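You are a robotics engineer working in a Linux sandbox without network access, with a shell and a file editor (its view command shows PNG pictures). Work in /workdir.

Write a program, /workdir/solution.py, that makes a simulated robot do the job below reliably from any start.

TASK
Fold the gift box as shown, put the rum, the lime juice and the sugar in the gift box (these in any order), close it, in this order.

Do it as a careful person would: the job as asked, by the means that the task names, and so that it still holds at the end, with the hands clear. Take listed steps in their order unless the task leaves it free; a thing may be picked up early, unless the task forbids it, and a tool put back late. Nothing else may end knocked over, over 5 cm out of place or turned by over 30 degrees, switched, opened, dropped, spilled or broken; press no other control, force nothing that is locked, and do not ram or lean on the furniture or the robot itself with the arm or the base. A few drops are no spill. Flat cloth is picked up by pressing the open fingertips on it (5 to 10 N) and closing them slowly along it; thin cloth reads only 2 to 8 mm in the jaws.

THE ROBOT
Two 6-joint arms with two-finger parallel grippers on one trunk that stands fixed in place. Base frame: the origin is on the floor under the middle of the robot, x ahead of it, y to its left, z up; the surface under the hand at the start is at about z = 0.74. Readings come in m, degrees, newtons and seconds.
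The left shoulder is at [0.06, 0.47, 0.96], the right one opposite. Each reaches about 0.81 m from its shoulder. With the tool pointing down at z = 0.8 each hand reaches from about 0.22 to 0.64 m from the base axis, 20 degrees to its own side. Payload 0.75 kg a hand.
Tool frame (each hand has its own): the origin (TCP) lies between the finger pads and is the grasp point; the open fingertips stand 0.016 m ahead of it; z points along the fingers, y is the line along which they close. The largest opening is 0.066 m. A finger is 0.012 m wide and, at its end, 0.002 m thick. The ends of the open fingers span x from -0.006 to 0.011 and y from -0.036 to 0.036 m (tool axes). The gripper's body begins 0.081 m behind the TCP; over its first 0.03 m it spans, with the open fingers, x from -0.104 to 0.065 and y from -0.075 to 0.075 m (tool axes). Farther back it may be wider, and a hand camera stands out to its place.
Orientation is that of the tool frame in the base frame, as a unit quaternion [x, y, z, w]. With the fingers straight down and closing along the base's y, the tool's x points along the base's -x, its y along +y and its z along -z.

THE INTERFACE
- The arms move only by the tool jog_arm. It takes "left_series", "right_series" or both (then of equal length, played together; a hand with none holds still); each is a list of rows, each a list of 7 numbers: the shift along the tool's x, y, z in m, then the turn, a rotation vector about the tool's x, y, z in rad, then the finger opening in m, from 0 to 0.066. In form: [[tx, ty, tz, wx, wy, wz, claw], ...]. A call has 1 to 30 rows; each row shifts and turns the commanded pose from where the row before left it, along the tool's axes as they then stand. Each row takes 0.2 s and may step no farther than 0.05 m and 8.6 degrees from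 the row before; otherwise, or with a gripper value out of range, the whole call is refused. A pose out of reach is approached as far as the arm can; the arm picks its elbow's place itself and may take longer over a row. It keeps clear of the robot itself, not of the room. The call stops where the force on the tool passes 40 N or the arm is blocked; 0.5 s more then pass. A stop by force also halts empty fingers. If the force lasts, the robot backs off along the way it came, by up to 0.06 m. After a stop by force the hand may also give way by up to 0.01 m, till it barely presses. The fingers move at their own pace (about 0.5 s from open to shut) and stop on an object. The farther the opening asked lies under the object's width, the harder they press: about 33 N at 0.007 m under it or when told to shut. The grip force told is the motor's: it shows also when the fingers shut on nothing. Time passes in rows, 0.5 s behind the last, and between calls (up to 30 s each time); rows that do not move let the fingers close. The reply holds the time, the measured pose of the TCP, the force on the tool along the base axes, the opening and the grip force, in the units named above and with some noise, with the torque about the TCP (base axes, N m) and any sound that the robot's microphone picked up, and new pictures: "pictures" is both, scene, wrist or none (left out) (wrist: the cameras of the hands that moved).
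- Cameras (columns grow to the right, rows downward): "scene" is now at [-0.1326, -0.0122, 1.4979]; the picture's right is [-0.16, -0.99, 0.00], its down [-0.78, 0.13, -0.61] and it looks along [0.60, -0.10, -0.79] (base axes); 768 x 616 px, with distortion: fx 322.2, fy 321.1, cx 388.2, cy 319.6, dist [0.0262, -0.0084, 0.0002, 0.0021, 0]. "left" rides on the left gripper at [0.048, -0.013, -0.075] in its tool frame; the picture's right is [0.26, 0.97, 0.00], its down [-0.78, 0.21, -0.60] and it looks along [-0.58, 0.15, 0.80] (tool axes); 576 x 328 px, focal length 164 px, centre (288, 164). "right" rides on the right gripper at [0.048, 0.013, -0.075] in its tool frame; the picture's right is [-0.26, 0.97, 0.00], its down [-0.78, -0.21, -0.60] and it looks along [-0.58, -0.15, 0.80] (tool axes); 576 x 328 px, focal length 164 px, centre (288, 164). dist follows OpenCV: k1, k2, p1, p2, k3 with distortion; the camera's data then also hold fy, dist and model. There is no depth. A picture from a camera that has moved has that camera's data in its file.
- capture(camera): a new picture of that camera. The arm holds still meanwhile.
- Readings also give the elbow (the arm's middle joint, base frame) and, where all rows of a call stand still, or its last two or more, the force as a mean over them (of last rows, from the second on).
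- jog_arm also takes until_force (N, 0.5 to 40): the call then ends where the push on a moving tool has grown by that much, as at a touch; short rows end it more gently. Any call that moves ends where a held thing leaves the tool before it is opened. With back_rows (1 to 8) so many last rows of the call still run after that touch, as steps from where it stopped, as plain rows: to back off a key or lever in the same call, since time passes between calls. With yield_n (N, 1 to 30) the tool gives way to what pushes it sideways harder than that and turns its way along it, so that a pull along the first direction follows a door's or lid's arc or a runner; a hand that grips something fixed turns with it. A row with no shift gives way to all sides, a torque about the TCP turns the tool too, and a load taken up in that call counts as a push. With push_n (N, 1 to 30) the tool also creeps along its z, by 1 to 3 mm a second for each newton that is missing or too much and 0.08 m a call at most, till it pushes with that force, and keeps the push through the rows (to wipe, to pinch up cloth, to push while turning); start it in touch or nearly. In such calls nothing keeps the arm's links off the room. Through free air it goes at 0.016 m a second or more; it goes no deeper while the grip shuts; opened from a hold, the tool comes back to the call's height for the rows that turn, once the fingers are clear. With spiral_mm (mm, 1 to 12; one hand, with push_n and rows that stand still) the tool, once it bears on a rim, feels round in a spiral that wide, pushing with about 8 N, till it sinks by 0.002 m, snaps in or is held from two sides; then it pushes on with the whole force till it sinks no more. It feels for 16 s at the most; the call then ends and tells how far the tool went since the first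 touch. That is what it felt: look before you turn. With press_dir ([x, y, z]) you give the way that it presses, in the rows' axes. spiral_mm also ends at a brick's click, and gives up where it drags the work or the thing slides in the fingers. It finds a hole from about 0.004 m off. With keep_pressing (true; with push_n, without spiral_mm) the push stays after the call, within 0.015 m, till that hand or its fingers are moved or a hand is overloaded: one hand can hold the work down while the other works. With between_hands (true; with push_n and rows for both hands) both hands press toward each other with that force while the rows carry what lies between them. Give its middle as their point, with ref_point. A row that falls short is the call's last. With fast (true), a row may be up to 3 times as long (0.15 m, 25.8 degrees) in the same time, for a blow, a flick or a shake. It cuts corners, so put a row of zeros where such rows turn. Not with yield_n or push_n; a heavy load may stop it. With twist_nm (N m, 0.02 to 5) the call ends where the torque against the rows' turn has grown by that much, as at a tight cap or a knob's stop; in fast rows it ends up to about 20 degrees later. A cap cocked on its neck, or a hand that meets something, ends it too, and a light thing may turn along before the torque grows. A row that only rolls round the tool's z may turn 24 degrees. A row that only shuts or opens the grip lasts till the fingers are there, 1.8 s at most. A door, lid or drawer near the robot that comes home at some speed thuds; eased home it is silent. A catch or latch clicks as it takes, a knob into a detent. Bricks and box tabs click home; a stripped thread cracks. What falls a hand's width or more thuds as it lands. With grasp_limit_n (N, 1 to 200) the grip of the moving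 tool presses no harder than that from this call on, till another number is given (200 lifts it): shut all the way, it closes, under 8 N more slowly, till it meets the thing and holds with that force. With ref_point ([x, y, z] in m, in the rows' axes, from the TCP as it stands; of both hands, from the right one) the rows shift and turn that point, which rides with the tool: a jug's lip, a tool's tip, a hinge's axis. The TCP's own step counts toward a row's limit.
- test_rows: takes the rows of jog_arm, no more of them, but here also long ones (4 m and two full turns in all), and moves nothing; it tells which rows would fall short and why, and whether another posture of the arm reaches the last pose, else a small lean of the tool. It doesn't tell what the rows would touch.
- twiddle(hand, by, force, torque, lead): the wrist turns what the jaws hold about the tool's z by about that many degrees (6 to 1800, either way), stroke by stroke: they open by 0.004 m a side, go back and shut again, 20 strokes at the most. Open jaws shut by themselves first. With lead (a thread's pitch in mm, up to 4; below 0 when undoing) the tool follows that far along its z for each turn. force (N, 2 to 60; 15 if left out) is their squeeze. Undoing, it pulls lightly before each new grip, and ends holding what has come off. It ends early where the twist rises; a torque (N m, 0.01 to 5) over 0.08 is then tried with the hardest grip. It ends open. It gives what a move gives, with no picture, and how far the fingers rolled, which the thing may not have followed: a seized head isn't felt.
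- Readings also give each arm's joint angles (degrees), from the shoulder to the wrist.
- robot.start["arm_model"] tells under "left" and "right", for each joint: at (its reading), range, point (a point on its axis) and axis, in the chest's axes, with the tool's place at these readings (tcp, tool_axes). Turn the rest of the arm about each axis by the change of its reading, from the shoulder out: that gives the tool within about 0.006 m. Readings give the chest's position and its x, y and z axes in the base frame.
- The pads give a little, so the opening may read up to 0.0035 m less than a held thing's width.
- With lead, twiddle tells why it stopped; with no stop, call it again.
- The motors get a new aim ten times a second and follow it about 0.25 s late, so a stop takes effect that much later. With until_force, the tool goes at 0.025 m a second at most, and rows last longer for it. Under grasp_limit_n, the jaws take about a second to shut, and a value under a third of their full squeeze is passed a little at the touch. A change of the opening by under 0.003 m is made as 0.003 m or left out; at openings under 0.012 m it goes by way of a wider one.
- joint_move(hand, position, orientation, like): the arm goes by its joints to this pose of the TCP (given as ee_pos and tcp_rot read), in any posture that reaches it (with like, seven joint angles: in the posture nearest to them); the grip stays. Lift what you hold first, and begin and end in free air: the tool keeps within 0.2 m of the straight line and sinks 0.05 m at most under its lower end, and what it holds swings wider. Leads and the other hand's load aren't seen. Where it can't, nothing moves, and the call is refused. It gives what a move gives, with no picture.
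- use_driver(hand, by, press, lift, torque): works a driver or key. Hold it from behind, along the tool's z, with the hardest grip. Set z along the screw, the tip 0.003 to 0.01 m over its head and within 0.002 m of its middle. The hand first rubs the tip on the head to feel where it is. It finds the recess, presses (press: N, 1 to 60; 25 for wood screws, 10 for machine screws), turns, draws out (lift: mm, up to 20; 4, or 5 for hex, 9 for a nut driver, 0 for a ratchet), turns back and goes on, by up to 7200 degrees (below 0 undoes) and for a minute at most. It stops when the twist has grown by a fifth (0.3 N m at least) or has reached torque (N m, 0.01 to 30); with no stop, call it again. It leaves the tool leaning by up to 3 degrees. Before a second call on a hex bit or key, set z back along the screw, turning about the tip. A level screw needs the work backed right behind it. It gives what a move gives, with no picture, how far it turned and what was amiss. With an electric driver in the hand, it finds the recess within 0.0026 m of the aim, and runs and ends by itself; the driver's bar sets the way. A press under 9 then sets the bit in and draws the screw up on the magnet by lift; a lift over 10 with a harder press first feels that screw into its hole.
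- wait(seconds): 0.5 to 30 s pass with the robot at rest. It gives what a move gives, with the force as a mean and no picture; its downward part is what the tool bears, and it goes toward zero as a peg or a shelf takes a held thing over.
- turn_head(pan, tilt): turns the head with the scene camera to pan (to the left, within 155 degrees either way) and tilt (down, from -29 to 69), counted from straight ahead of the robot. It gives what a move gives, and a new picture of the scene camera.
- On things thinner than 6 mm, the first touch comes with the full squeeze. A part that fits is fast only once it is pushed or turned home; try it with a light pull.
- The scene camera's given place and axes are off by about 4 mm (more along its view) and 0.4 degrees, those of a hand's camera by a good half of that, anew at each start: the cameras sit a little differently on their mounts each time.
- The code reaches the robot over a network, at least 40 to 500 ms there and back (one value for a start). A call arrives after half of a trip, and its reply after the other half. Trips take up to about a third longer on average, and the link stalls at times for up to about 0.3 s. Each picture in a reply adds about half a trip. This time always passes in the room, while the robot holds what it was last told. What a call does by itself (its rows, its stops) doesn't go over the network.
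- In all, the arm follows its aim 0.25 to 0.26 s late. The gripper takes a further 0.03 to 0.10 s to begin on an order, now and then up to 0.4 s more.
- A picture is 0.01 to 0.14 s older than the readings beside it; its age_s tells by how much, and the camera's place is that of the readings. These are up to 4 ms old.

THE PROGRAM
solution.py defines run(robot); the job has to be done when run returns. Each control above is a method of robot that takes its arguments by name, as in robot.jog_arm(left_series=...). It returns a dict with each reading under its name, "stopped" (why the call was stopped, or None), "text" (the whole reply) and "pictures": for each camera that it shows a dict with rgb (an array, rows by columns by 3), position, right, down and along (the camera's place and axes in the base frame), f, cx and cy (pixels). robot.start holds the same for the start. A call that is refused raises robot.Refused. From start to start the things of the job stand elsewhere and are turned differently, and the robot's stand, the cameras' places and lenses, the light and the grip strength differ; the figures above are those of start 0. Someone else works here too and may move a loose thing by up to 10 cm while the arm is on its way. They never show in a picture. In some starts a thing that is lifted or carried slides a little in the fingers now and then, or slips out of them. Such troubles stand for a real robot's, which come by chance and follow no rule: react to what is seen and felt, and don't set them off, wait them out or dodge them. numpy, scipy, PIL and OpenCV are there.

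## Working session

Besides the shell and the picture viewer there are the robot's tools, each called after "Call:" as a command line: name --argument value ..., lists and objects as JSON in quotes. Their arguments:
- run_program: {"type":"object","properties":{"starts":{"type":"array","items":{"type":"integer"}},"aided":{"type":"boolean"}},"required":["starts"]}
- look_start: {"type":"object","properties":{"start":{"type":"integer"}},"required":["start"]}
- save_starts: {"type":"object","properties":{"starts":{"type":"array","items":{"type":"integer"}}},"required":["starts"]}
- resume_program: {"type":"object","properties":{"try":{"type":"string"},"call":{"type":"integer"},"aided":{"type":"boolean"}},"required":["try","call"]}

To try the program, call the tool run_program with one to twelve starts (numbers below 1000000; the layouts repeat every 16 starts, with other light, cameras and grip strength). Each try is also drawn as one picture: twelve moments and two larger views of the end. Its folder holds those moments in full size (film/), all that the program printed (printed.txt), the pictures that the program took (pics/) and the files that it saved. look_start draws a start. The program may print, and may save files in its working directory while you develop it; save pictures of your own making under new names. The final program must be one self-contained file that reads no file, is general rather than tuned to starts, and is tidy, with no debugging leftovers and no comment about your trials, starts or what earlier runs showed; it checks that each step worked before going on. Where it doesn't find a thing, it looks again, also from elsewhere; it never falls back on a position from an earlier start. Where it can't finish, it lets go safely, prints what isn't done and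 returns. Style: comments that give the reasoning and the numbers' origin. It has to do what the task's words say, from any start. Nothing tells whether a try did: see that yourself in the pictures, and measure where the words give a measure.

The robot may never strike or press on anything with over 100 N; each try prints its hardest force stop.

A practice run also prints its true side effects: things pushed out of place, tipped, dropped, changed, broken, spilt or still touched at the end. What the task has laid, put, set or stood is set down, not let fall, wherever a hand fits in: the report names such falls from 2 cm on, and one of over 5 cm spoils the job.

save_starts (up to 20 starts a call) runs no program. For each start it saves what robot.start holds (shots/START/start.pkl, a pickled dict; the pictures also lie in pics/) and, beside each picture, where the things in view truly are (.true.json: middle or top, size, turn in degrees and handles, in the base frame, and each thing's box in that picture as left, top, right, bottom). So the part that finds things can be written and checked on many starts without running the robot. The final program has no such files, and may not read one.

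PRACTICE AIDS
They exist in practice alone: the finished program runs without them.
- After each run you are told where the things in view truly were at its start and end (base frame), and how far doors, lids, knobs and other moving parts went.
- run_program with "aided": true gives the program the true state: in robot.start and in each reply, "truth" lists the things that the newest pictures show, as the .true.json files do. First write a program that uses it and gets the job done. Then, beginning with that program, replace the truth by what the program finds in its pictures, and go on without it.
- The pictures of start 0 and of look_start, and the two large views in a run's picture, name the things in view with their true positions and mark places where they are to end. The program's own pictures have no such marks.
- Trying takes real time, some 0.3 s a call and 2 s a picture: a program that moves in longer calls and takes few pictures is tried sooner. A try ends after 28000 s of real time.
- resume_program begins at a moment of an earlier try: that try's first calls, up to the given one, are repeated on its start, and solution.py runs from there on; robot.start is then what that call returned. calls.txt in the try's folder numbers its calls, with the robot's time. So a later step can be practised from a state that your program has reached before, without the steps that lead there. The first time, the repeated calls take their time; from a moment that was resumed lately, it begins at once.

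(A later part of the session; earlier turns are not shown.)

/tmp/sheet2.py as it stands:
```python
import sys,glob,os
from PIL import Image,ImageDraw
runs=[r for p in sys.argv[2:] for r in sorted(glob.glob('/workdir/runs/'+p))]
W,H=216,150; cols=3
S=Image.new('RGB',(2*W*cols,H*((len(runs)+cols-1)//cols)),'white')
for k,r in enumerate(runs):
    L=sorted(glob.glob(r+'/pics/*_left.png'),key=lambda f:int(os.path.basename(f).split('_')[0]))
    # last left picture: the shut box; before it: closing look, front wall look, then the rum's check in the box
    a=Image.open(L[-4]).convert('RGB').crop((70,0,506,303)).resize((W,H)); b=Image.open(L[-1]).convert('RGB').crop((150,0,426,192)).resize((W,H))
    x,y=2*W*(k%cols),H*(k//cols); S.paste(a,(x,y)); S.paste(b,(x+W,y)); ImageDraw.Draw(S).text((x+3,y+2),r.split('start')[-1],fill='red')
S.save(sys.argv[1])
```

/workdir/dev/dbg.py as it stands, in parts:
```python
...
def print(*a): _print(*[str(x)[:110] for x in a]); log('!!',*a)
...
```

Call:
run_program --starts '[370,371,372,373,374,375,376,377,378,379,380,381]'

```text
start 370: the program ran to its end; ended at 1629 s after 675 calls; force stops 0; side effects: none; picture: runs/148_start370/film.png
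truly, at the start (base frame, m): gift box middle [0.467, 0.045, 0.741], turned -170.0 degrees; rum middle [0.461, 0.421, 0.751], turned 130.0 degrees; gift box inside top [0.467, 0.044, 0.743], turned -170.0 degrees; lime juice middle [0.501, -0.428, 0.75], turned -160.0 degrees; sugar middle [0.352, -0.358, 0.751], turned 93.0 degrees; gift box right front ear middle [0.33, 0.146, 0.741], turned to -0.0 degrees (shut 90.0, open 0.0); gift box right side middle [0.351, 0.025, 0.741], turned to 0.0 degrees (shut 90.0, open 0.0); gift box front wall middle [0.446, 0.167, 0.741], turned to -0.0 degrees (shut 90.0, open 0.0); gift box wall top middle [0.44, 0.196, 0.741], turned to -0.0 degrees (shut 90.0, open 0.0); gift box inner wall middle [0.435, 0.225, 0.741], turned to -0.0 degrees (shut 90.0, open 0.0); gift box right back ear middle [0.372, -0.096, 0.741], turned to 0.0 degrees (shut 90.0, open 0.0); gift box right lid wing middle [0.403, -0.214, 0.741], turned to 0.0 degrees (shut 90.0, open 0.0); gift box left front ear middle [0.562, 0.186, 0.741], turned to -0.0 degrees (shut 90.0, open 0.0); gift box back wall middle [0.488, -0.076, 0.741], turned to -0.0 degrees (shut 90.0, open 0.0); gift box left side middle [0.583, 0.066, 0.741], turned to 0.0 degrees (shut 90.0, open 0.0); gift box lid middle [0.509, -0.192, 0.741], turned to 0.0 degrees (shut 90.0, open 0.0)
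truly, at the end (base frame, m): gift box wall top middle [0.377, 0.161, 0.795], turned to 81.9 degrees (shut 90.0, open 0.0); gift box front wall middle [0.377, 0.164, 0.768], turned to 89.5 degrees (shut 90.0, open 0.0); gift box inner wall middle [0.377, 0.157, 0.769], turned to 97.2 degrees (shut 90.0, open 0.0); gift box lid middle [0.379, 0.061, 0.791], turned to 93.4 degrees (shut 90.0, open 0.0); gift box right side middle [0.288, 0.066, 0.768], turned to 91.4 degrees (shut 90.0, open 0.0); gift box left side middle [0.47, 0.069, 0.768], turned to 89.8 degrees (shut 90.0, open 0.0)
truly, parts that move: gift box right front ear turns from 90 (shut) to 0 (open) degrees: -0 at the start, -78.8 to 162.9 on the way, 89.6 at the end; gift box right side turns from 90 (shut) to 0 (open) degrees: 0 at the start, 0 to 161.2 on the way, 91.4 at the end; gift box front wall turns from 90 (shut) to 0 (open) degrees: -0 at the start, -0.1 to 90.5 on the way, 89.5 at the end; gift box wall top turns from 90 (shut) to 0 (open) degrees: -0 at the start, -0 to 98.3 on the way, 81.9 at the end; gift box inner wall turns from 90 (shut) to 0 (open) degrees: -0 at the start, -0 to 109.9 on the way, 97.2 at the end; gift box right back ear turns from 90 (shut) to 0 (open) degrees: 0 at the start, -78.9 to 172 on the way, 99.1 at the end; gift box right lid wing turns from 90 (shut) to 0 (open) degrees: 0 at the start, 0 to 163.7 on the way, 94.7 at the end; gift box left front ear turns from 90 (shut) to 0 (open) degrees: -0 at the start, -75.6 to 165.7 on the way, 89.6 at the end
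The box is folded, filled and closed.

start 371: the program ran to its end; ended at 1484 s after 681 calls; force stops 0; side effects: none; picture: runs/148_start371/film.png
truly, at the start (base frame, m): gift box middle [0.406, 0.18, 0.741], turned -170.0 degrees; rum middle [0.437, 0.473, 0.751], turned 61.0 degrees; gift box inside top [0.406, 0.178, 0.743], turned -170.0 degrees; lime juice middle [0.546, -0.368, 0.75], turned 36.0 degrees; sugar middle [0.319, -0.218, 0.751], turned -130.0 degrees; gift box right lid wing middle [0.343, -0.08, 0.741], turned to 0.0 degrees (shut 90.0, open 0.0); gift box right back ear middle [0.311, 0.039, 0.741], turned to 0.0 degrees (shut 90.0, open 0.0); gift box front wall middle [0.384, 0.301, 0.741], turned to -0.0 degrees (shut 90.0, open 0.0); gift box right side middle [0.29, 0.159, 0.741], turned to 0.0 degrees (shut 90.0, open 0.0); gift box right front ear middle [0.268, 0.28, 0.741], turned to -0.0 degrees (shut 90.0, open 0.0); gift box wall top middle [0.379, 0.331, 0.741], turned to -0.0 degrees (shut 90.0, open 0.0); gift box inner wall middle [0.374, 0.36, 0.741], turned to -0.0 degrees (shut 90.0, open 0.0); gift box lid middle [0.448, -0.058, 0.741], turned to 0.0 degrees (shut 90.0, open 0.0); gift box back wall middle [0.428, 0.059, 0.741], turned to -0.0 degrees (shut 90.0, open 0.0); gift box left side middle [0.522, 0.201, 0.741], turned to 0.0 degrees (shut 90.0, open 0.0); gift box left front ear middle [0.501, 0.321, 0.741], turned to -0.0 degrees (shut 90.0, open 0.0)
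truly, at the end (base frame, m): gift box wall top middle [0.359, 0.16, 0.795], turned to 82.2 degrees (shut 90.0, open 0.0); gift box front wall middle [0.359, 0.164, 0.768], turned to 89.5 degrees (shut 90.0, open 0.0); gift box inner wall middle [0.359, 0.157, 0.769], turned to 96.9 degrees (shut 90.0, open 0.0); gift box lid flap middle [0.359, 0.153, 0.77], turned to 87.8 degrees (shut 90.0, open 0.0); gift box lid middle [0.36, 0.061, 0.793], turned to 92.2 degrees (shut 90.0, open 0.0); gift box right lid wing middle [0.274, 0.063, 0.772], turned to 94.6 degrees (shut 90.0, open 0.0); gift box right side middle [0.268, 0.066, 0.768], turned to 89.8 degrees (shut 90.0, open 0.0); gift box left side middle [0.451, 0.068, 0.768], turned to 89.8 degrees (shut 90.0, open 0.0); gift box back wall middle [0.361, -0.03, 0.768], turned to 88.6 degrees (shut 90.0, open 0.0)
truly, parts that move: gift box right lid wing turns from 90 (shut) to 0 (open) degrees: 0 at the start, -0.2 to 163.6 on the way, 94.6 at the end; gift box right back ear turns from 90 (shut) to 0 (open) degrees: 0 at the start, -78.2 to 172 on the way, 97.2 at the end; gift box front wall turns from 90 (shut) to 0 (open) degrees: -0 at the start, -0.1 to 90.5 on the way, 89.5 at the end; gift box right side turns from 90 (shut) to 0 (open) degrees: 0 at the start, 0 to 161.1 on the way, 89.8 at the end; gift box right front ear turns from 90 (shut) to 0 (open) degrees: -0 at the start, -78.3 to 162.5 on the way, 89.6 at the end; gift box wall top turns from 90 (shut) to 0 (open) degrees: -0 at the start, -0 to 98.2 on the way, 82.2 at the end; gift box inner wall turns from 90 (shut) to 0 (open) degrees: -0 at the start, -0 to 109.5 on the way, 96.9 at the end; gift box lid turns from 90 (shut) to 0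 (open) degrees: 0 at the start, -4.6 to 92.2 on the way, 92.2 at the end
The box is folded, filled and closed.

start 372: the program ran to its end; ended at 1711 s after 666 calls; force stops 0; side effects: none; picture: runs/148_start372/film.png
truly, at the start (base frame, m): gift box middle [0.354, 0.116, 0.741], turned -160.0 degrees; rum middle [0.667, 0.346, 0.751], turned 132.0 degrees; gift box inside top [0.354, 0.115, 0.743], turned -160.0 degrees; lime juice middle [0.549, -0.358, 0.75], turned 116.0 degrees; sugar middle [0.424, -0.319, 0.751], turned -66.0 degrees; gift box right lid wing middle [0.336, -0.151, 0.741], turned to 0.0 degrees (shut 90.0, open 0.0); gift box lid middle [0.436, -0.111, 0.741], turned to 0.0 degrees (shut 90.0, open 0.0); gift box lid flap middle [0.474, -0.217, 0.741], turned to 0.0 degrees (shut 90.0, open 0.0); gift box right side middle [0.242, 0.076, 0.741], turned to 0.0 degrees (shut 90.0, open 0.0); gift box back wall middle [0.396, 0.0, 0.741], turned to -0.0 degrees (shut 90.0, open 0.0); gift box right back ear middle [0.284, -0.039, 0.741], turned to 0.0 degrees (shut 90.0, open 0.0); gift box front wall middle [0.312, 0.232, 0.741], turned to -0.0 degrees (shut 90.0, open 0.0); gift box left side middle [0.465, 0.157, 0.741], turned to 0.0 degrees (shut 90.0, open 0.0); gift box left lid wing middle [0.538, -0.077, 0.741], turned to 0.0 degrees (shut 90.0, open 0.0); gift box wall top middle [0.301, 0.26, 0.741], turned to -0.0 degrees (shut 90.0, open 0.0); gift box right front ear middle [0.201, 0.191, 0.741], turned to -0.0 degrees (shut 90.0, open 0.0)
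truly, at the end (base frame, m): gift box wall top middle [0.363, 0.169, 0.795], turned to 83.1 degrees (shut 90.0, open 0.0); gift box front wall middle [0.363, 0.173, 0.768], turned to 89.5 degrees (shut 90.0, open 0.0); gift box inner wall middle [0.363, 0.165, 0.769], turned to 96.0 degrees (shut 90.0, open 0.0); gift box lid middle [0.364, 0.069, 0.792], turned to 93.2 degrees (shut 90.0, open 0.0); gift box right side middle [0.273, 0.075, 0.768], turned to 91.4 degrees (shut 90.0, open 0.0); gift box left side middle [0.456, 0.077, 0.768], turned to 89.8 degrees (shut 90.0, open 0.0)
truly, parts that move: gift box right lid wing turns from 90 (shut) to 0 (open) degrees: 0 at the start, 0 to 164.8 on the way, 95.4 at the end; gift box lid turns from 90 (shut) to 0 (open) degrees: 0 at the start, -2.1 to 93.3 on the way, 93.2 at the end; gift box lid flap turns from 90 (shut) to 0 (open) degrees: 0 at the start, -8.8 to 147.2 on the way, 86.8 at the end; gift box right side turns from 90 (shut) to 0 (open) degrees: 0 at the start, 0 to 160.9 on the way, 91.4 at the end; gift box back wall turns from 90 (shut) to 0 (open) degrees: -0 at the start, -3.1 to 90.8 on the way, 88.6 at the end; gift box right back ear turns from 90 (shut) to 0 (open) degrees: 0 at the start, -77.8 to 172 on the way, 99.2 at the end; gift box front wall turns from 90 (shut) to 0 (open) degrees: -0 at the start, -0.1 to 90.5 on the way, 89.5 at the end; gift box left side turns from 90 (shut) to 0 (open) degrees: 0 at the start, 0 to 161 on the way, 89.8 at the end
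put in the rum: the rum lies another way round
The box is folded, filled and closed.

start 373: the program ran to its end; ended at 1380 s after 649 calls; force stops 0; side effects: none; picture: runs/148_start373/film.png
truly, at the start (base frame, m): gift box middle [0.308, 0.027, 0.741], turned 162.0 degrees; rum middle [0.582, 0.317, 0.751], turned -109.0 degrees; gift box inside top [0.308, 0.026, 0.743], turned 162.0 degrees; lime juice middle [0.564, -0.332, 0.75], turned -9.0 degrees; sugar middle [0.34, -0.358, 0.751], turned -97.0 degrees; gift box front wall middle [0.347, 0.144, 0.741], turned to -0.0 degrees (shut 90.0, open 0.0); gift box wall top middle [0.357, 0.172, 0.741], turned to -0.0 degrees (shut 90.0, open 0.0); gift box inner wall middle [0.366, 0.2, 0.741], turned to -0.0 degrees (shut 90.0, open 0.0); gift box left front ear middle [0.459, 0.106, 0.741], turned to -0.0 degrees (shut 90.0, open 0.0); gift box right front ear middle [0.235, 0.181, 0.741], turned to -0.0 degrees (shut 90.0, open 0.0); gift box left side middle [0.42, -0.01, 0.741], turned to 0.0 degrees (shut 90.0, open 0.0); gift box right side middle [0.196, 0.064, 0.741], turned to 0.0 degrees (shut 90.0, open 0.0); gift box left lid wing middle [0.333, -0.239, 0.741], turned to 0.0 degrees (shut 90.0, open 0.0); gift box left back ear middle [0.382, -0.126, 0.741], turned to 0.0 degrees (shut 90.0, open 0.0); gift box back wall middle [0.269, -0.09, 0.741], turned to -0.0 degrees (shut 90.0, open 0.0); gift box lid middle [0.232, -0.202, 0.741], turned to 0.0 degrees (shut 90.0, open 0.0)
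truly, at the end (base frame, m): gift box wall top middle [0.364, 0.157, 0.795], turned to 82.8 degrees (shut 90.0, open 0.0); gift box front wall middle [0.364, 0.16, 0.768], turned to 89.5 degrees (shut 90.0, open 0.0); gift box inner wall middle [0.364, 0.153, 0.769], turned to 96.3 degrees (shut 90.0, open 0.0); gift box lid middle [0.364, 0.057, 0.792], turned to 93.2 degrees (shut 90.0, open 0.0); gift box right side middle [0.273, 0.063, 0.768], turned to 90.4 degrees (shut 90.0, open 0.0); gift box right lid wing middle [0.279, 0.06, 0.771], turned to 94.6 degrees (shut 90.0, open 0.0); gift box left side middle [0.456, 0.064, 0.768], turned to 89.8 degrees (shut 90.0, open 0.0)
truly, parts that move: gift box front wall turns from 90 (shut) to 0 (open) degrees: -0 at the start, -0.1 to 90.5 on the way, 89.5 at the end; gift box wall top turns from 90 (shut) to 0 (open) degrees: -0 at the start, -0 to 97.6 on the way, 82.8 at the end; gift box inner wall turns from 90 (shut) to 0 (open) degrees: -0 at the start, -0 to 110.3 on the way, 96.3 at the end; gift box left front ear turns from 90 (shut) to 0 (open) degrees: -0 at the start, -76.5 to 161.8 on the way, 89.6 at the end; gift box right front ear turns from 90 (shut) to 0 (open) degrees: -0 at the start, -78.4 to 164.7 on the way, 89.6 at the end; gift box left side turns from 90 (shut) to 0 (open) degrees: 0 at the start, -0.1 to 160.6 on the way, 89.8 at the end; gift box right side turns from 90 (shut) to 0 (open) degrees: 0 at the start, 0 to 161.1 on the way, 90.4 at the end; gift box left lid wing turns from 90 (shut) to 0 (open) degrees: 0 at the start, 0 to 165.3 on the way, 94.7 at the end
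The box is folded, filled and closed.

start 374: the program ran to its end; ended at 1491 s after 691 calls; force stops 0; side effects: none; picture: runs/148_start374/film.png
truly, at the start (base frame, m): gift box middle [0.31, -0.081, 0.741], turned 162.0 degrees; rum middle [0.446, 0.311, 0.751], turned 176.0 degrees; gift box inside top [0.31, -0.082, 0.743], turned 162.0 degrees; lime juice middle [0.476, -0.393, 0.75], turned -163.0 degrees; sugar middle [0.368, -0.46, 0.751], turned -113.0 degrees; gift box front wall middle [0.348, 0.037, 0.741], turned to -0.0 degrees (shut 90.0, open 0.0); gift box wall top middle [0.357, 0.065, 0.741], turned to -0.0 degrees (shut 90.0, open 0.0); gift box right front ear middle [0.235, 0.072, 0.741], turned to -0.0 degrees (shut 90.0, open 0.0); gift box right side middle [0.198, -0.045, 0.741], turned to 0.0 degrees (shut 90.0, open 0.0); gift box inner wall middle [0.366, 0.093, 0.741], turned to -0.0 degrees (shut 90.0, open 0.0); gift box left front ear middle [0.46, 0.0, 0.741], turned to -0.0 degrees (shut 90.0, open 0.0); gift box left lid wing middle [0.339, -0.347, 0.741], turned to 0.0 degrees (shut 90.0, open 0.0); gift box left side middle [0.423, -0.117, 0.741], turned to 0.0 degrees (shut 90.0, open 0.0); gift box lid middle [0.237, -0.31, 0.741], turned to 0.0 degrees (shut 90.0, open 0.0); gift box back wall middle [0.273, -0.198, 0.741], turned to -0.0 degrees (shut 90.0, open 0.0); gift box left back ear middle [0.385, -0.233, 0.741], turned to 0.0 degrees (shut 90.0, open 0.0)
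truly, at the end (base frame, m): gift box wall top middle [0.369, 0.163, 0.795], turned to 82.5 degrees (shut 90.0, open 0.0); gift box front wall middle [0.369, 0.167, 0.768], turned to 89.5 degrees (shut 90.0, open 0.0); gift box inner wall middle [0.37, 0.159, 0.769], turned to 96.7 degrees (shut 90.0, open 0.0); gift box lid middle [0.371, 0.064, 0.791], turned to 93.4 degrees (shut 90.0, open 0.0); gift box right side middle [0.28, 0.069, 0.768], turned to 91.4 degrees (shut 90.0, open 0.0); gift box left side middle [0.462, 0.071, 0.768], turned to 89.6 degrees (shut 90.0, open 0.0); gift box back wall middle [0.372, -0.027, 0.768], turned to 88.7 degrees (shut 90.0, open 0.0)
truly, parts that move: gift box front wall turns from 90 (shut) to 0 (open) degrees: -0 at the start, -0.1 to 90.6 on the way, 89.5 at the end; gift box wall top turns from 90 (shut) to 0 (open) degrees: -0 at the start, -0 to 98.2 on the way, 82.5 at the end; gift box right front ear turns from 90 (shut) to 0 (open) degrees: -0 at the start, -78.3 to 162.8 on the way, 89.6 at the end; gift box right side turns from 90 (shut) to 0 (open) degrees: 0 at the start, 0 to 161.1 on the way, 91.4 at the end; gift box inner wall turns from 90 (shut) to 0 (open) degrees: -0 at the start, -0 to 110.2 on the way, 96.7 at the end; gift box left front ear turns from 90 (shut) to 0 (open) degrees: -0 at the start, -76.3 to 166.4 on the way, 89.9 at the end; gift box left lid wing turns from 90 (shut) to 0 (open) degrees: 0 at the start, 0 to 162.1 on the way, 93.4 at the end; gift box left side turns from 90 (shut) to 0 (open) degrees: 0 at the start, -0.1 to 160.5 on the way, 89.6 at the end
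The box is folded, filled and closed.

start 375: the program ran to its end; ended at 1466 s after 668 calls; force stops 0; side effects: none; picture: runs/148_start375/film.png
truly, at the start (base frame, m): gift box middle [0.445, 0.128, 0.741], turned 160.0 degrees; rum middle [0.425, 0.418, 0.751], turned 18.0 degrees; gift box inside top [0.445, 0.126, 0.743], turned 160.0 degrees; lime juice middle [0.71, -0.382, 0.75], turned 52.0 degrees; sugar middle [0.423, -0.338, 0.751], turned 54.0 degrees; gift box lid flap middle [0.324, -0.206, 0.741], turned to 0.0 degrees (shut 90.0, open 0.0); gift box lid middle [0.363, -0.099, 0.741], turned to 0.0 degrees (shut 90.0, open 0.0); gift box right side middle [0.334, 0.168, 0.741], turned to 0.0 degrees (shut 90.0, open 0.0); gift box right lid wing middle [0.26, -0.066, 0.741], turned to 0.0 degrees (shut 90.0, open 0.0); gift box right back ear middle [0.293, 0.053, 0.741], turned to 0.0 degrees (shut 90.0, open 0.0); gift box left lid wing middle [0.463, -0.139, 0.741], turned to 0.0 degrees (shut 90.0, open 0.0); gift box right front ear middle [0.376, 0.283, 0.741], turned to -0.0 degrees (shut 90.0, open 0.0); gift box back wall middle [0.403, 0.012, 0.741], turned to -0.0 degrees (shut 90.0, open 0.0); gift box front wall middle [0.487, 0.244, 0.741], turned to -0.0 degrees (shut 90.0, open 0.0); gift box wall top middle [0.497, 0.272, 0.741], turned to -0.0 degrees (shut 90.0, open 0.0); gift box left back ear middle [0.514, -0.028, 0.741], turned to 0.0 degrees (shut 90.0, open 0.0)
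truly, at the end (base frame, m): gift box wall top middle [0.365, 0.168, 0.795], turned to 81.8 degrees (shut 90.0, open 0.0); gift box front wall middle [0.365, 0.171, 0.768], turned to 89.5 degrees (shut 90.0, open 0.0); gift box inner wall middle [0.365, 0.164, 0.769], turned to 97.3 degrees (shut 90.0, open 0.0); gift box lid middle [0.369, 0.068, 0.791], turned to 93.7 degrees (shut 90.0, open 0.0); gift box right side middle [0.278, 0.07, 0.768], turned to 91.1 degrees (shut 90.0, open 0.0); gift box left side middle [0.46, 0.078, 0.768], turned to 89.8 degrees (shut 90.0, open 0.0)
truly, parts that move: gift box lid flap turns from 90 (shut) to 0 (open) degrees: 0 at the start, -8.7 to 144.7 on the way, 86.2 at the end; gift box lid turns from 90 (shut) to 0 (open) degrees: 0 at the start, -2.8 to 93.8 on the way, 93.7 at the end; gift box right side turns from 90 (shut) to 0 (open) degrees: 0 at the start, 0 to 161.1 on the way, 91.1 at the end; gift box right lid wing turns from 90 (shut) to 0 (open) degrees: 0 at the start, 0 to 163.4 on the way, 93.9 at the end; gift box right back ear turns from 90 (shut) to 0 (open) degrees: 0 at the start, -78.2 to 172 on the way, 96 at the end; gift box left lid wing turns from 90 (shut) to 0 (open) degrees: 0 at the start, -0.3 to 164.4 on the way, 94.3 at the end; gift box right front ear turns from 90 (shut) to 0 (open) degrees: -0 at the start, -78.3 to 162.4 on the way, 89.6 at the end; gift box back wall turns from 90 (shut) to 0 (open) degrees: -0 at the start, -3.2 to 90.8 on the way, 88.3 at the end
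The box is folded, filled and closed.

start 376: the program ran to its end; ended at 1467 s after 642 calls; force stops 0; side effects: none; picture: runs/148_start376/film.png
truly, at the start (base frame, m): gift box middle [0.431, 0.099, 0.741], turned 146.0 degrees; rum middle [0.298, 0.509, 0.751], turned 49.0 degrees; gift box inside top [0.43, 0.097, 0.743], turned 146.0 degrees; lime juice middle [0.48, -0.233, 0.75], turned -150.0 degrees; sugar middle [0.364, -0.393, 0.751], turned -129.0 degrees; gift box right side middle [0.333, 0.164, 0.741], turned to 0.0 degrees (shut 90.0, open 0.0); gift box right front ear middle [0.401, 0.266, 0.741], turned to -0.0 degrees (shut 90.0, open 0.0); gift box lid middle [0.297, -0.102, 0.741], turned to 0.0 degrees (shut 90.0, open 0.0); gift box left lid wing middle [0.384, -0.165, 0.741], turned to 0.0 degrees (shut 90.0, open 0.0); gift box front wall middle [0.5, 0.201, 0.741], turned to -0.0 degrees (shut 90.0, open 0.0); gift box lid flap middle [0.234, -0.196, 0.741], turned to 0.0 degrees (shut 90.0, open 0.0); gift box wall top middle [0.516, 0.226, 0.741], turned to -0.0 degrees (shut 90.0, open 0.0); gift box back wall middle [0.362, -0.004, 0.741], turned to -0.0 degrees (shut 90.0, open 0.0); gift box right back ear middle [0.265, 0.063, 0.741], turned to 0.0 degrees (shut 90.0, open 0.0); gift box left back ear middle [0.461, -0.069, 0.741], turned to 0.0 degrees (shut 90.0, open 0.0); gift box inner wall middle [0.533, 0.25, 0.741], turned to -0.0 degrees (shut 90.0, open 0.0)
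truly, at the end (base frame, m): gift box wall top middle [0.365, 0.164, 0.795], turned to 81.7 degrees (shut 90.0, open 0.0); gift box front wall middle [0.365, 0.167, 0.768], turned to 89.5 degrees (shut 90.0, open 0.0); gift box inner wall middle [0.365, 0.16, 0.769], turned to 97.5 degrees (shut 90.0, open 0.0); gift box lid middle [0.367, 0.064, 0.791], turned to 93.6 degrees (shut 90.0, open 0.0); gift box right side middle [0.276, 0.068, 0.768], turned to 90.9 degrees (shut 90.0, open 0.0); gift box left side middle [0.459, 0.072, 0.768], turned to 90.0 degrees (shut 90.0, open 0.0)
truly, parts that move: gift box right side turns from 90 (shut) to 0 (open) degrees: 0 at the start, 0 to 161.3 on the way, 90.9 at the end; gift box right front ear turns from 90 (shut) to 0 (open) degrees: -0 at the start, -78.8 to 163.4 on the way, 89.6 at the end; gift box lid turns from 90 (shut) to 0 (open) degrees: 0 at the start, -2.2 to 93.6 on the way, 93.6 at the end; gift box left lid wing turns from 90 (shut) to 0 (open) degrees: 0 at the start, 0 to 162 on the way, 93.5 at the end; gift box front wall turns from 90 (shut) to 0 (open) degrees: -0 at the start, -0.1 to 90.5 on the way, 89.5 at the end; gift box lid flap turns from 90 (shut) to 0 (open) degrees: 0 at the start, -10.4 to 141.9 on the way, 86.3 at the end; gift box wall top turns from 90 (shut) to 0 (open) degrees: -0 at the start, -0 to 97.8 on the way, 81.7 at the end; gift box back wall turns from 90 (shut) to 0 (open) degrees: -0 at the start, -3.1 to 90.8 on the way, 88.4 at the end
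The box is folded, filled and closed.

start 377: the program ran to its end; ended at 1429 s after 629 calls; force stops 0; side effects: none; picture: runs/148_start377/film.png
truly, at the start (base frame, m): gift box middle [0.405, 0.096, 0.741], turned 180.0 degrees; rum middle [0.667, 0.405, 0.751], turned 123.0 degrees; gift box inside top [0.405, 0.094, 0.743], turned 180.0 degrees; lime juice middle [0.609, -0.443, 0.75], turned 69.0 degrees; sugar middle [0.325, -0.393, 0.751], turned -136.0 degrees; gift box lid flap middle [0.403, -0.259, 0.741], turned to 0.0 degrees (shut 90.0, open 0.0); gift box lid middle [0.404, -0.145, 0.741], turned to 0.0 degrees (shut 90.0, open 0.0); gift box right lid wing middle [0.296, -0.148, 0.741], turned to 0.0 degrees (shut 90.0, open 0.0); gift box right side middle [0.287, 0.097, 0.741], turned to 0.0 degrees (shut 90.0, open 0.0); gift box right front ear middle [0.288, 0.219, 0.741], turned to -0.0 degrees (shut 90.0, open 0.0); gift box front wall middle [0.406, 0.219, 0.741], turned to -0.0 degrees (shut 90.0, open 0.0); gift box left lid wing middle [0.511, -0.15, 0.741], turned to 0.0 degrees (shut 90.0, open 0.0); gift box wall top middle [0.407, 0.249, 0.741], turned to -0.0 degrees (shut 90.0, open 0.0); gift box back wall middle [0.405, -0.027, 0.741], turned to -0.0 degrees (shut 90.0, open 0.0); gift box inner wall middle [0.407, 0.279, 0.741], turned to -0.0 degrees (shut 90.0, open 0.0); gift box right back ear middle [0.287, -0.026, 0.741], turned to 0.0 degrees (shut 90.0, open 0.0)
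truly, at the end (base frame, m): gift box wall top middle [0.365, 0.164, 0.795], turned to 81.8 degrees (shut 90.0, open 0.0); gift box front wall middle [0.365, 0.167, 0.768], turned to 89.5 degrees (shut 90.0, open 0.0); gift box inner wall middle [0.365, 0.16, 0.769], turned to 97.3 degrees (shut 90.0, open 0.0); gift box lid flap middle [0.365, 0.155, 0.769], turned to 87.1 degrees (shut 90.0, open 0.0); gift box lid middle [0.366, 0.063, 0.793], turned to 92.8 degrees (shut 90.0, open 0.0); gift box right side middle [0.274, 0.069, 0.768], turned to 90.0 degrees (shut 90.0, open 0.0); gift box right lid wing middle [0.281, 0.066, 0.772], turned to 95.6 degrees (shut 90.0, open 0.0); gift box left side middle [0.458, 0.071, 0.768], turned to 89.6 degrees (shut 90.0, open 0.0); gift box back wall middle [0.367, -0.027, 0.768], turned to 88.1 degrees (shut 90.0, open 0.0)
truly, parts that move: gift box lid flap turns from 90 (shut) to 0 (open) degrees: 0 at the start, -12.1 to 138.7 on the way, 87.1 at the end; gift box lid turns from 90 (shut) to 0 (open) degrees: 0 at the start, -1.7 to 93.1 on the way, 92.8 at the end; gift box right lid wing turns from 90 (shut) to 0 (open) degrees: 0 at the start, -0.7 to 164.9 on the way, 95.6 at the end; gift box right side turns from 90 (shut) to 0 (open) degrees: 0 at the start, 0 to 160.9 on the way, 90 at the end; gift box right front ear turns from 90 (shut) to 0 (open) degrees: -0 at the start, -77.8 to 162 on the way, 89.6 at the end; gift box front wall turns from 90 (shut) to 0 (open) degrees: -0 at the start, -0.1 to 90.6 on the way, 89.5 at the end; gift box left lid wing turns from 90 (shut) to 0 (open) degrees: 0 at the start, 0 to 161.7 on the way, 93 at the end; gift box wall top turns from 90 (shut) to 0 (open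) degrees: -0 at the start, -0 to 97.8 on the way, 81.8 at the end
The box is folded, filled and closed.

start 378: the program ran to its end; ended at 1494 s after 604 calls; force stops 0; side effects: none; picture: runs/148_start378/film.png
truly, at the start (base frame, m): gift box middle [0.432, 0.045, 0.741], turned 157.0 degrees; rum middle [0.528, 0.478, 0.751], turned -114.0 degrees; gift box inside top [0.431, 0.043, 0.743], turned 157.0 degrees; lime juice middle [0.513, -0.306, 0.75], turned 28.0 degrees; sugar middle [0.296, -0.397, 0.751], turned 179.0 degrees; gift box lid middle [0.339, -0.178, 0.741], turned to 0.0 degrees (shut 90.0, open 0.0); gift box right side middle [0.323, 0.09, 0.741], turned to 0.0 degrees (shut 90.0, open 0.0); gift box left lid wing middle [0.438, -0.223, 0.741], turned to 0.0 degrees (shut 90.0, open 0.0); gift box back wall middle [0.384, -0.069, 0.741], turned to -0.0 degrees (shut 90.0, open 0.0); gift box left back ear middle [0.494, -0.114, 0.741], turned to 0.0 degrees (shut 90.0, open 0.0); gift box right front ear middle [0.37, 0.203, 0.741], turned to -0.0 degrees (shut 90.0, open 0.0); gift box lid flap middle [0.296, -0.283, 0.741], turned to 0.0 degrees (shut 90.0, open 0.0); gift box right lid wing middle [0.238, -0.14, 0.741], turned to 0.0 degrees (shut 90.0, open 0.0); gift box right back ear middle [0.276, -0.023, 0.741], turned to 0.0 degrees (shut 90.0, open 0.0); gift box front wall middle [0.479, 0.159, 0.741], turned to -0.0 degrees (shut 90.0, open 0.0); gift box wall top middle [0.49, 0.186, 0.741], turned to -0.0 degrees (shut 90.0, open 0.0)
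truly, at the end (base frame, m): gift box wall top middle [0.362, 0.167, 0.795], turned to 81.3 degrees (shut 90.0, open 0.0); gift box front wall middle [0.362, 0.17, 0.768], turned to 89.5 degrees (shut 90.0, open 0.0); gift box inner wall middle [0.362, 0.163, 0.769], turned to 97.8 degrees (shut 90.0, open 0.0); gift box lid flap middle [0.362, 0.159, 0.772], turned to 88.4 degrees (shut 90.0, open 0.0); gift box lid middle [0.364, 0.067, 0.794], turned to 91.6 degrees (shut 90.0, open 0.0); gift box right lid wing middle [0.279, 0.069, 0.773], turned to 96.6 degrees (shut 90.0, open 0.0); gift box right side middle [0.272, 0.072, 0.768], turned to 89.8 degrees (shut 90.0, open 0.0); gift box left side middle [0.456, 0.075, 0.768], turned to 89.8 degrees (shut 90.0, open 0.0); gift box back wall middle [0.366, -0.024, 0.768], turned to 88.6 degrees (shut 90.0, open 0.0)
truly, parts that move: gift box lid turns from 90 (shut) to 0 (open) degrees: 0 at the start, -3 to 91.7 on the way, 91.6 at the end; gift box right side turns from 90 (shut) to 0 (open) degrees: 0 at the start, 0 to 160.8 on the way, 89.8 at the end; gift box left lid wing turns from 90 (shut) to 0 (open) degrees: 0 at the start, 0 to 162.3 on the way, 94.1 at the end; gift box back wall turns from 90 (shut) to 0 (open) degrees: -0 at the start, -3.1 to 90.8 on the way, 88.6 at the end; gift box left back ear turns from 90 (shut) to 0 (open) degrees: 0 at the start, -78.1 to 172 on the way, 98 at the end; gift box right front ear turns from 90 (shut) to 0 (open) degrees: -0 at the start, -77.6 to 162.5 on the way, 89.6 at the end; gift box lid flap turns from 90 (shut) to 0 (open) degrees: 0 at the start, -16.6 to 146.3 on the way, 88.4 at the end; gift box right lid wing turns from 90 (shut) to 0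 (open) degrees: 0 at the start, 0 to 165.9 on the way, 96.6 at the end
The box is folded, filled and closed.

start 379: the program ran to its end; ended at 1486 s after 609 calls; force stops 0; side effects: none; picture: runs/148_start379/film.png
truly, at the start (base frame, m): gift box middle [0.338, 0.08, 0.741], turned 161.0 degrees; rum middle [0.362, 0.434, 0.751], turned -108.0 degrees; gift box inside top [0.337, 0.079, 0.743], turned 161.0 degrees; lime juice middle [0.548, -0.469, 0.75], turned -152.0 degrees; sugar middle [0.403, -0.423, 0.751], turned -164.0 degrees; gift box left lid wing middle [0.36, -0.186, 0.741], turned to 0.0 degrees (shut 90.0, open 0.0); gift box lid middle [0.259, -0.148, 0.741], turned to 0.0 degrees (shut 90.0, open 0.0); gift box lid flap middle [0.223, -0.255, 0.741], turned to 0.0 degrees (shut 90.0, open 0.0); gift box front wall middle [0.378, 0.197, 0.741], turned to -0.0 degrees (shut 90.0, open 0.0); gift box left back ear middle [0.41, -0.074, 0.741], turned to 0.0 degrees (shut 90.0, open 0.0); gift box right side middle [0.226, 0.118, 0.741], turned to 0.0 degrees (shut 90.0, open 0.0); gift box wall top middle [0.387, 0.225, 0.741], turned to -0.0 degrees (shut 90.0, open 0.0); gift box right front ear middle [0.266, 0.234, 0.741], turned to -0.0 degrees (shut 90.0, open 0.0); gift box inner wall middle [0.397, 0.253, 0.741], turned to -0.0 degrees (shut 90.0, open 0.0); gift box back wall middle [0.298, -0.036, 0.741], turned to -0.0 degrees (shut 90.0, open 0.0); gift box left side middle [0.449, 0.042, 0.741], turned to 0.0 degrees (shut 90.0, open 0.0)
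truly, at the end (base frame, m): gift box wall top middle [0.357, 0.169, 0.795], turned to 84.1 degrees (shut 90.0, open 0.0); gift box front wall middle [0.357, 0.173, 0.768], turned to 89.5 degrees (shut 90.0, open 0.0); gift box inner wall middle [0.357, 0.165, 0.769], turned to 95.1 degrees (shut 90.0, open 0.0); gift box lid middle [0.359, 0.07, 0.792], turned to 92.8 degrees (shut 90.0, open 0.0); gift box right side middle [0.267, 0.074, 0.768], turned to 89.9 degrees (shut 90.0, open 0.0); gift box right lid wing middle [0.273, 0.071, 0.771], turned to 94.7 degrees (shut 90.0, open 0.0); gift box left side middle [0.45, 0.077, 0.768], turned to 89.8 degrees (shut 90.0, open 0.0)
truly, parts that move: gift box left lid wing turns from 90 (shut) to 0 (open) degrees: 0 at the start, 0 to 161.6 on the way, 93.4 at the end; gift box lid turns from 90 (shut) to 0 (open) degrees: 0 at the start, -2.4 to 92.9 on the way, 92.8 at the end; gift box lid flap turns from 90 (shut) to 0 (open) degrees: 0 at the start, -12.4 to 147.8 on the way, 87.2 at the end; gift box front wall turns from 90 (shut) to 0 (open) degrees: -0 at the start, -0.1 to 90.5 on the way, 89.5 at the end; gift box left back ear turns from 90 (shut) to 0 (open) degrees: 0 at the start, -77.1 to 172 on the way, 97.3 at the end; gift box right side turns from 90 (shut) to 0 (open) degrees: 0 at the start, 0 to 161.4 on the way, 89.9 at the end; gift box wall top turns from 90 (shut) to 0 (open) degrees: -0 at the start, -0 to 98 on the way, 84.1 at the end; gift box right front ear turns from 90 (shut) to 0 (open) degrees: -0 at the start, -78.9 to 163.8 on the way, 89.6 at the end
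The box is folded, filled and closed.

start 380: the program ran to its end; ended at 1432 s after 630 calls; force stops 0; side effects: none; picture: runs/148_start380/film.png
truly, at the start (base frame, m): gift box middle [0.366, 0.045, 0.741], turned 153.0 degrees; rum middle [0.597, 0.412, 0.751], turned -18.0 degrees; gift box inside top [0.365, 0.043, 0.743], turned 153.0 degrees; lime juice middle [0.479, -0.361, 0.75], turned 154.0 degrees; sugar middle [0.293, -0.407, 0.751], turned 14.0 degrees; gift box front wall middle [0.422, 0.155, 0.741], turned to -0.0 degrees (shut 90.0, open 0.0); gift box wall top middle [0.435, 0.181, 0.741], turned to -0.0 degrees (shut 90.0, open 0.0); gift box inner wall middle [0.448, 0.208, 0.741], turned to -0.0 degrees (shut 90.0, open 0.0); gift box right front ear middle [0.316, 0.207, 0.741], turned to -0.0 degrees (shut 90.0, open 0.0); gift box right side middle [0.261, 0.098, 0.741], turned to 0.0 degrees (shut 90.0, open 0.0); gift box left front ear middle [0.527, 0.101, 0.741], turned to -0.0 degrees (shut 90.0, open 0.0); gift box left side middle [0.472, -0.009, 0.741], turned to 0.0 degrees (shut 90.0, open 0.0); gift box left lid wing middle [0.352, -0.223, 0.741], turned to 0.0 degrees (shut 90.0, open 0.0); gift box back wall middle [0.31, -0.065, 0.741], turned to -0.0 degrees (shut 90.0, open 0.0); gift box right back ear middle [0.205, -0.012, 0.741], turned to 0.0 degrees (shut 90.0, open 0.0); gift box lid middle [0.257, -0.171, 0.741], turned to 0.0 degrees (shut 90.0, open 0.0)
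truly, at the end (base frame, m): gift box wall top middle [0.363, 0.165, 0.795], turned to 81.6 degrees (shut 90.0, open 0.0); gift box front wall middle [0.363, 0.169, 0.768], turned to 89.5 degrees (shut 90.0, open 0.0); gift box inner wall middle [0.363, 0.161, 0.769], turned to 97.6 degrees (shut 90.0, open 0.0); gift box lid middle [0.365, 0.066, 0.792], turned to 93.0 degrees (shut 90.0, open 0.0); gift box right side middle [0.273, 0.07, 0.768], turned to 89.9 degrees (shut 90.0, open 0.0); gift box right lid wing middle [0.28, 0.067, 0.771], turned to 95.4 degrees (shut 90.0, open 0.0); gift box left side middle [0.456, 0.073, 0.768], turned to 89.8 degrees (shut 90.0, open 0.0)
truly, parts that move: gift box front wall turns from 90 (shut) to 0 (open) degrees: -0 at the start, -0.1 to 90.5 on the way, 89.5 at the end; gift box wall top turns from 90 (shut) to 0 (open) degrees: -0 at the start, -0 to 98.1 on the way, 81.6 at the end; gift box inner wall turns from 90 (shut) to 0 (open) degrees: -0 at the start, -0 to 109.6 on the way, 97.6 at the end; gift box right front ear turns from 90 (shut) to 0 (open) degrees: -0 at the start, -78.3 to 162.2 on the way, 89.6 at the end; gift box right side turns from 90 (shut) to 0 (open) degrees: 0 at the start, 0 to 161.1 on the way, 89.9 at the end; gift box left front ear turns from 90 (shut) to 0 (open) degrees: -0 at the start, -78.2 to 162.4 on the way, 89.6 at the end; gift box left side turns from 90 (shut) to 0 (open) degrees: 0 at the start, 0 to 161.1 on the way, 89.8 at the end; gift box left lid wing turns from 90 (shut) to 0 (open) degrees: 0 at the start, 0 to 162.3 on the way, 93.3 at the end
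The box is folded, filled and closed.

start 381: the program ran to its end; ended at 1553 s after 646 calls; force stops 0; side effects: none; picture: runs/148_start381/film.png
truly, at the start (base frame, m): gift box middle [0.405, 0.076, 0.741], turned 163.0 degrees; rum middle [0.378, 0.393, 0.751], turned 42.0 degrees; gift box inside top [0.405, 0.075, 0.743], turned 163.0 degrees; lime juice middle [0.505, -0.307, 0.75], turned 105.0 degrees; sugar middle [0.287, -0.418, 0.751], turned 164.0 degrees; gift box right side middle [0.292, 0.11, 0.741], turned to 0.0 degrees (shut 90.0, open 0.0); gift box back wall middle [0.37, -0.042, 0.741], turned to -0.0 degrees (shut 90.0, open 0.0); gift box right back ear middle [0.257, -0.008, 0.741], turned to 0.0 degrees (shut 90.0, open 0.0); gift box front wall middle [0.44, 0.195, 0.741], turned to -0.0 degrees (shut 90.0, open 0.0); gift box right front ear middle [0.327, 0.227, 0.741], turned to -0.0 degrees (shut 90.0, open 0.0); gift box lid middle [0.337, -0.155, 0.741], turned to 0.0 degrees (shut 90.0, open 0.0); gift box left side middle [0.519, 0.043, 0.741], turned to 0.0 degrees (shut 90.0, open 0.0); gift box wall top middle [0.449, 0.223, 0.741], turned to -0.0 degrees (shut 90.0, open 0.0); gift box right lid wing middle [0.232, -0.128, 0.741], turned to 0.0 degrees (shut 90.0, open 0.0); gift box lid flap middle [0.304, -0.264, 0.741], turned to 0.0 degrees (shut 90.0, open 0.0); gift box left lid wing middle [0.439, -0.189, 0.741], turned to 0.0 degrees (shut 90.0, open 0.0)
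truly, at the end (base frame, m): gift box wall top middle [0.358, 0.165, 0.795], turned to 81.0 degrees (shut 90.0, open 0.0); gift box front wall middle [0.358, 0.168, 0.768], turned to 89.5 degrees (shut 90.0, open 0.0); gift box inner wall middle [0.358, 0.161, 0.769], turned to 98.1 degrees (shut 90.0, open 0.0); gift box lid middle [0.36, 0.065, 0.792], turned to 93.0 degrees (shut 90.0, open 0.0); gift box right side middle [0.268, 0.07, 0.768], turned to 89.8 degrees (shut 90.0, open 0.0); gift box right lid wing middle [0.275, 0.067, 0.771], turned to 94.7 degrees (shut 90.0, open 0.0); gift box left side middle [0.452, 0.073, 0.768], turned to 89.8 degrees (shut 90.0, open 0.0); gift box back wall middle [0.362, -0.026, 0.768], turned to 88.7 degrees (shut 90.0, open 0.0)
truly, parts that move: gift box right side turns from 90 (shut) to 0 (open) degrees: 0 at the start, 0 to 161.5 on the way, 89.8 at the end; gift box back wall turns from 90 (shut) to 0 (open) degrees: -0 at the start, -3.1 to 90.8 on the way, 88.7 at the end; gift box right back ear turns from 90 (shut) to 0 (open) degrees: 0 at the start, -78.9 to 172 on the way, 97.7 at the end; gift box front wall turns from 90 (shut) to 0 (open) degrees: -0 at the start, -0.1 to 90.5 on the way, 89.5 at the end; gift box right front ear turns from 90 (shut) to 0 (open) degrees: -0 at the start, -78.8 to 161.6 on the way, 89.6 at the end; gift box lid turns from 90 (shut) to 0 (open) degrees: 0 at the start, -2.2 to 93 on the way, 93 at the end; gift box left side turns from 90 (shut) to 0 (open) degrees: 0 at the start, 0 to 161.1 on the way, 89.8 at the end; gift box wall top turns from 90 (shut) to 0 (open) degrees: -0 at the start, -0 to 98.7 on the way, 81 at the end
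The box is folded, filled and closed.
```

```bash
cd /workdir; python3 /tmp/sheet2.py /tmp/out148.png '148_*'; for d in runs/148_*; do echo "$d: $(cat $d/printed.txt | tr '\n' '|')"; done; md5sum solution.py dev/final_v129.py
```

```text
runs/148_start370: The box is folded, filled and closed.|
runs/148_start371: The box is folded, filled and closed.|
runs/148_start372: put in the rum: the rum lies another way round|The box is folded, filled and closed.|
runs/148_start373: The box is folded, filled and closed.|
runs/148_start374: The box is folded, filled and closed.|
runs/148_start375: The box is folded, filled and closed.|
runs/148_start376: The box is folded, filled and closed.|
runs/148_start377: The box is folded, filled and closed.|
runs/148_start378: The box is folded, filled and closed.|
runs/148_start379: The box is folded, filled and closed.|
runs/148_start380: The box is folded, filled and closed.|
runs/148_start381: The box is folded, filled and closed.|
ced3cc94f210cc96af8116d70b5f009b  solution.py
ced3cc94f210cc96af8116d70b5f009b  dev/final_v129.py
```

View /tmp/out148.png

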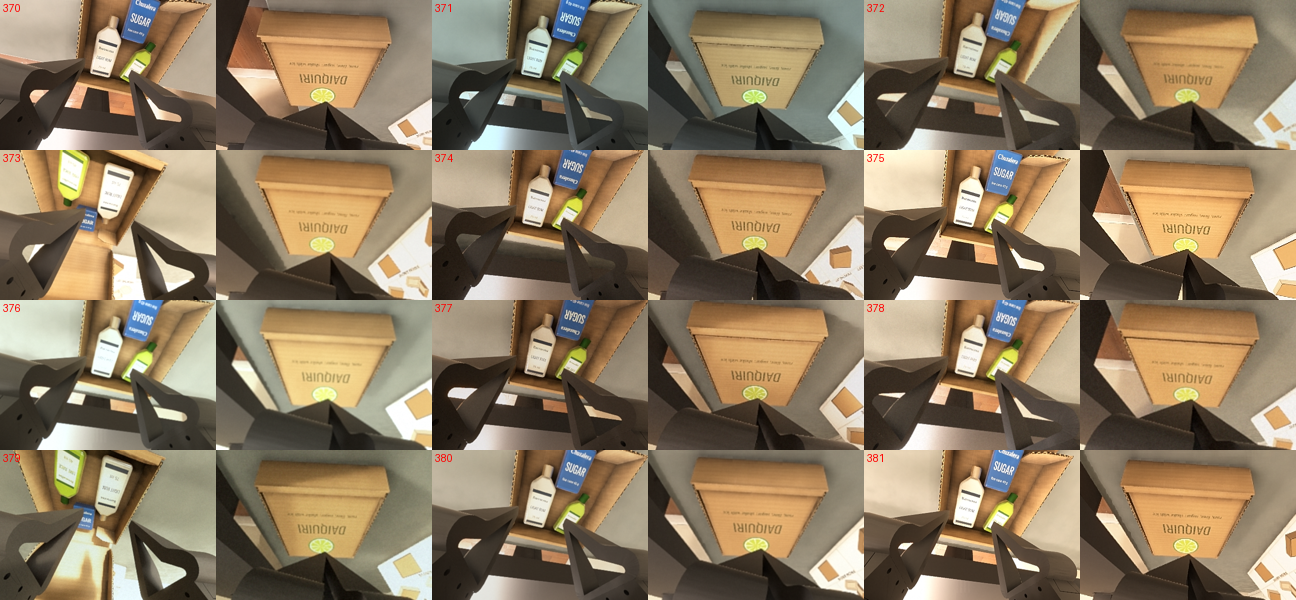

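View /workdir/runs/148_start372/film.png

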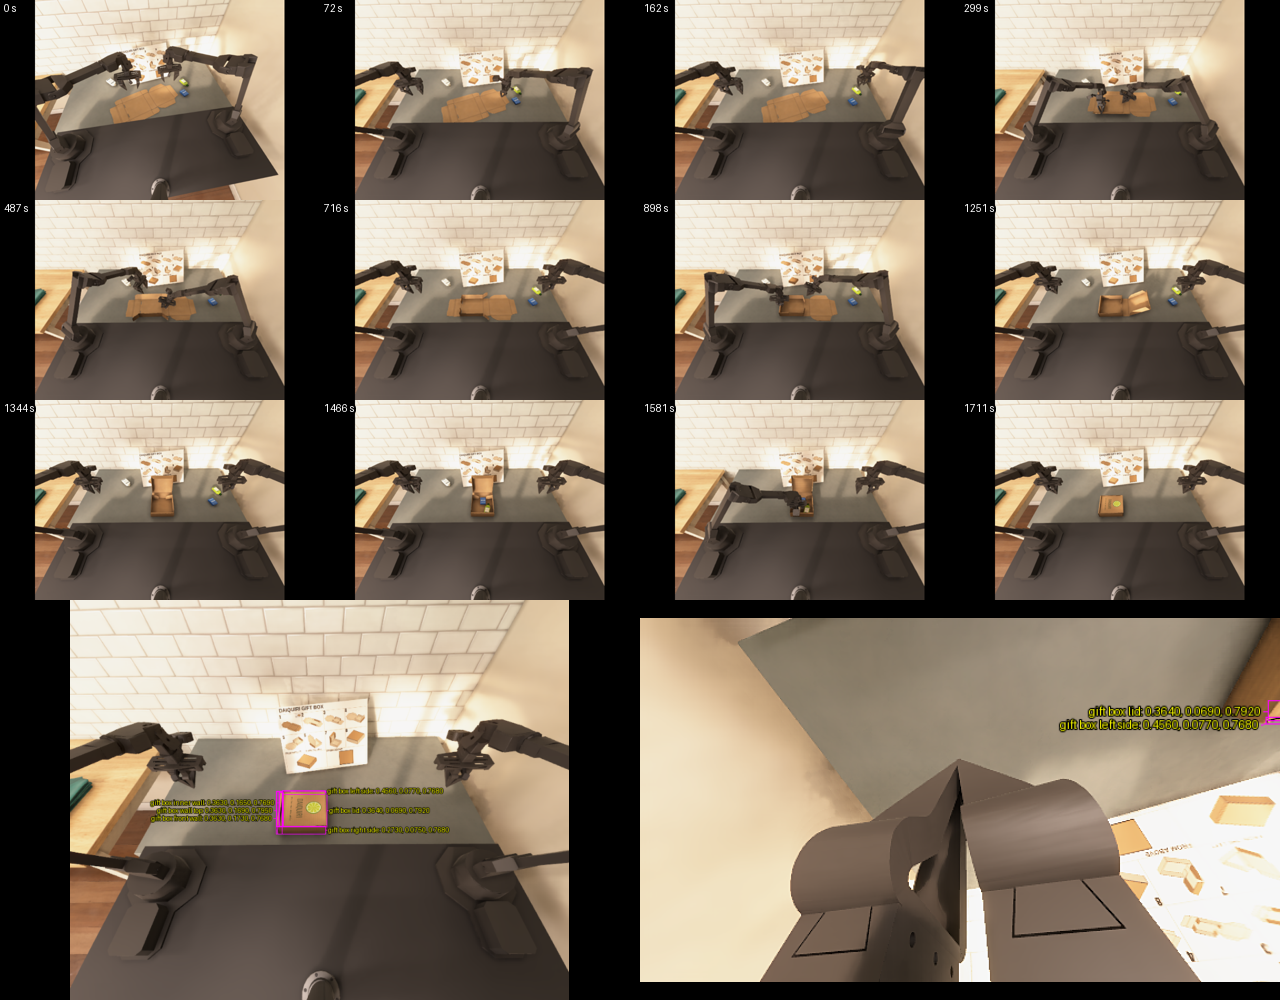

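```bash
cd /workdir; grep -n -i -E "open\(|pickle|truth|imwrite|\.save|start [0-9]|trial|debug|TODO|earlier run|print\(" solution.py | cut -c1-160; awk 'length>125' solution.py | wc -l; python3 -c "import runpy; print('run' in runpy.run_path('/workdir/solution.py'))"; md5sum solution.py
```

```text
966:                    print("on the way back:", stop)
1944:            print("putting back:", stop)
1958:                print(f"{name}: {stop}")
1968:            print("Not done:", ", ".join(name for name, _ in steps[i:]))
1970:    print("The box is folded, filled and closed.")
0
True
ced3cc94f210cc96af8116d70b5f009b  solution.py
```

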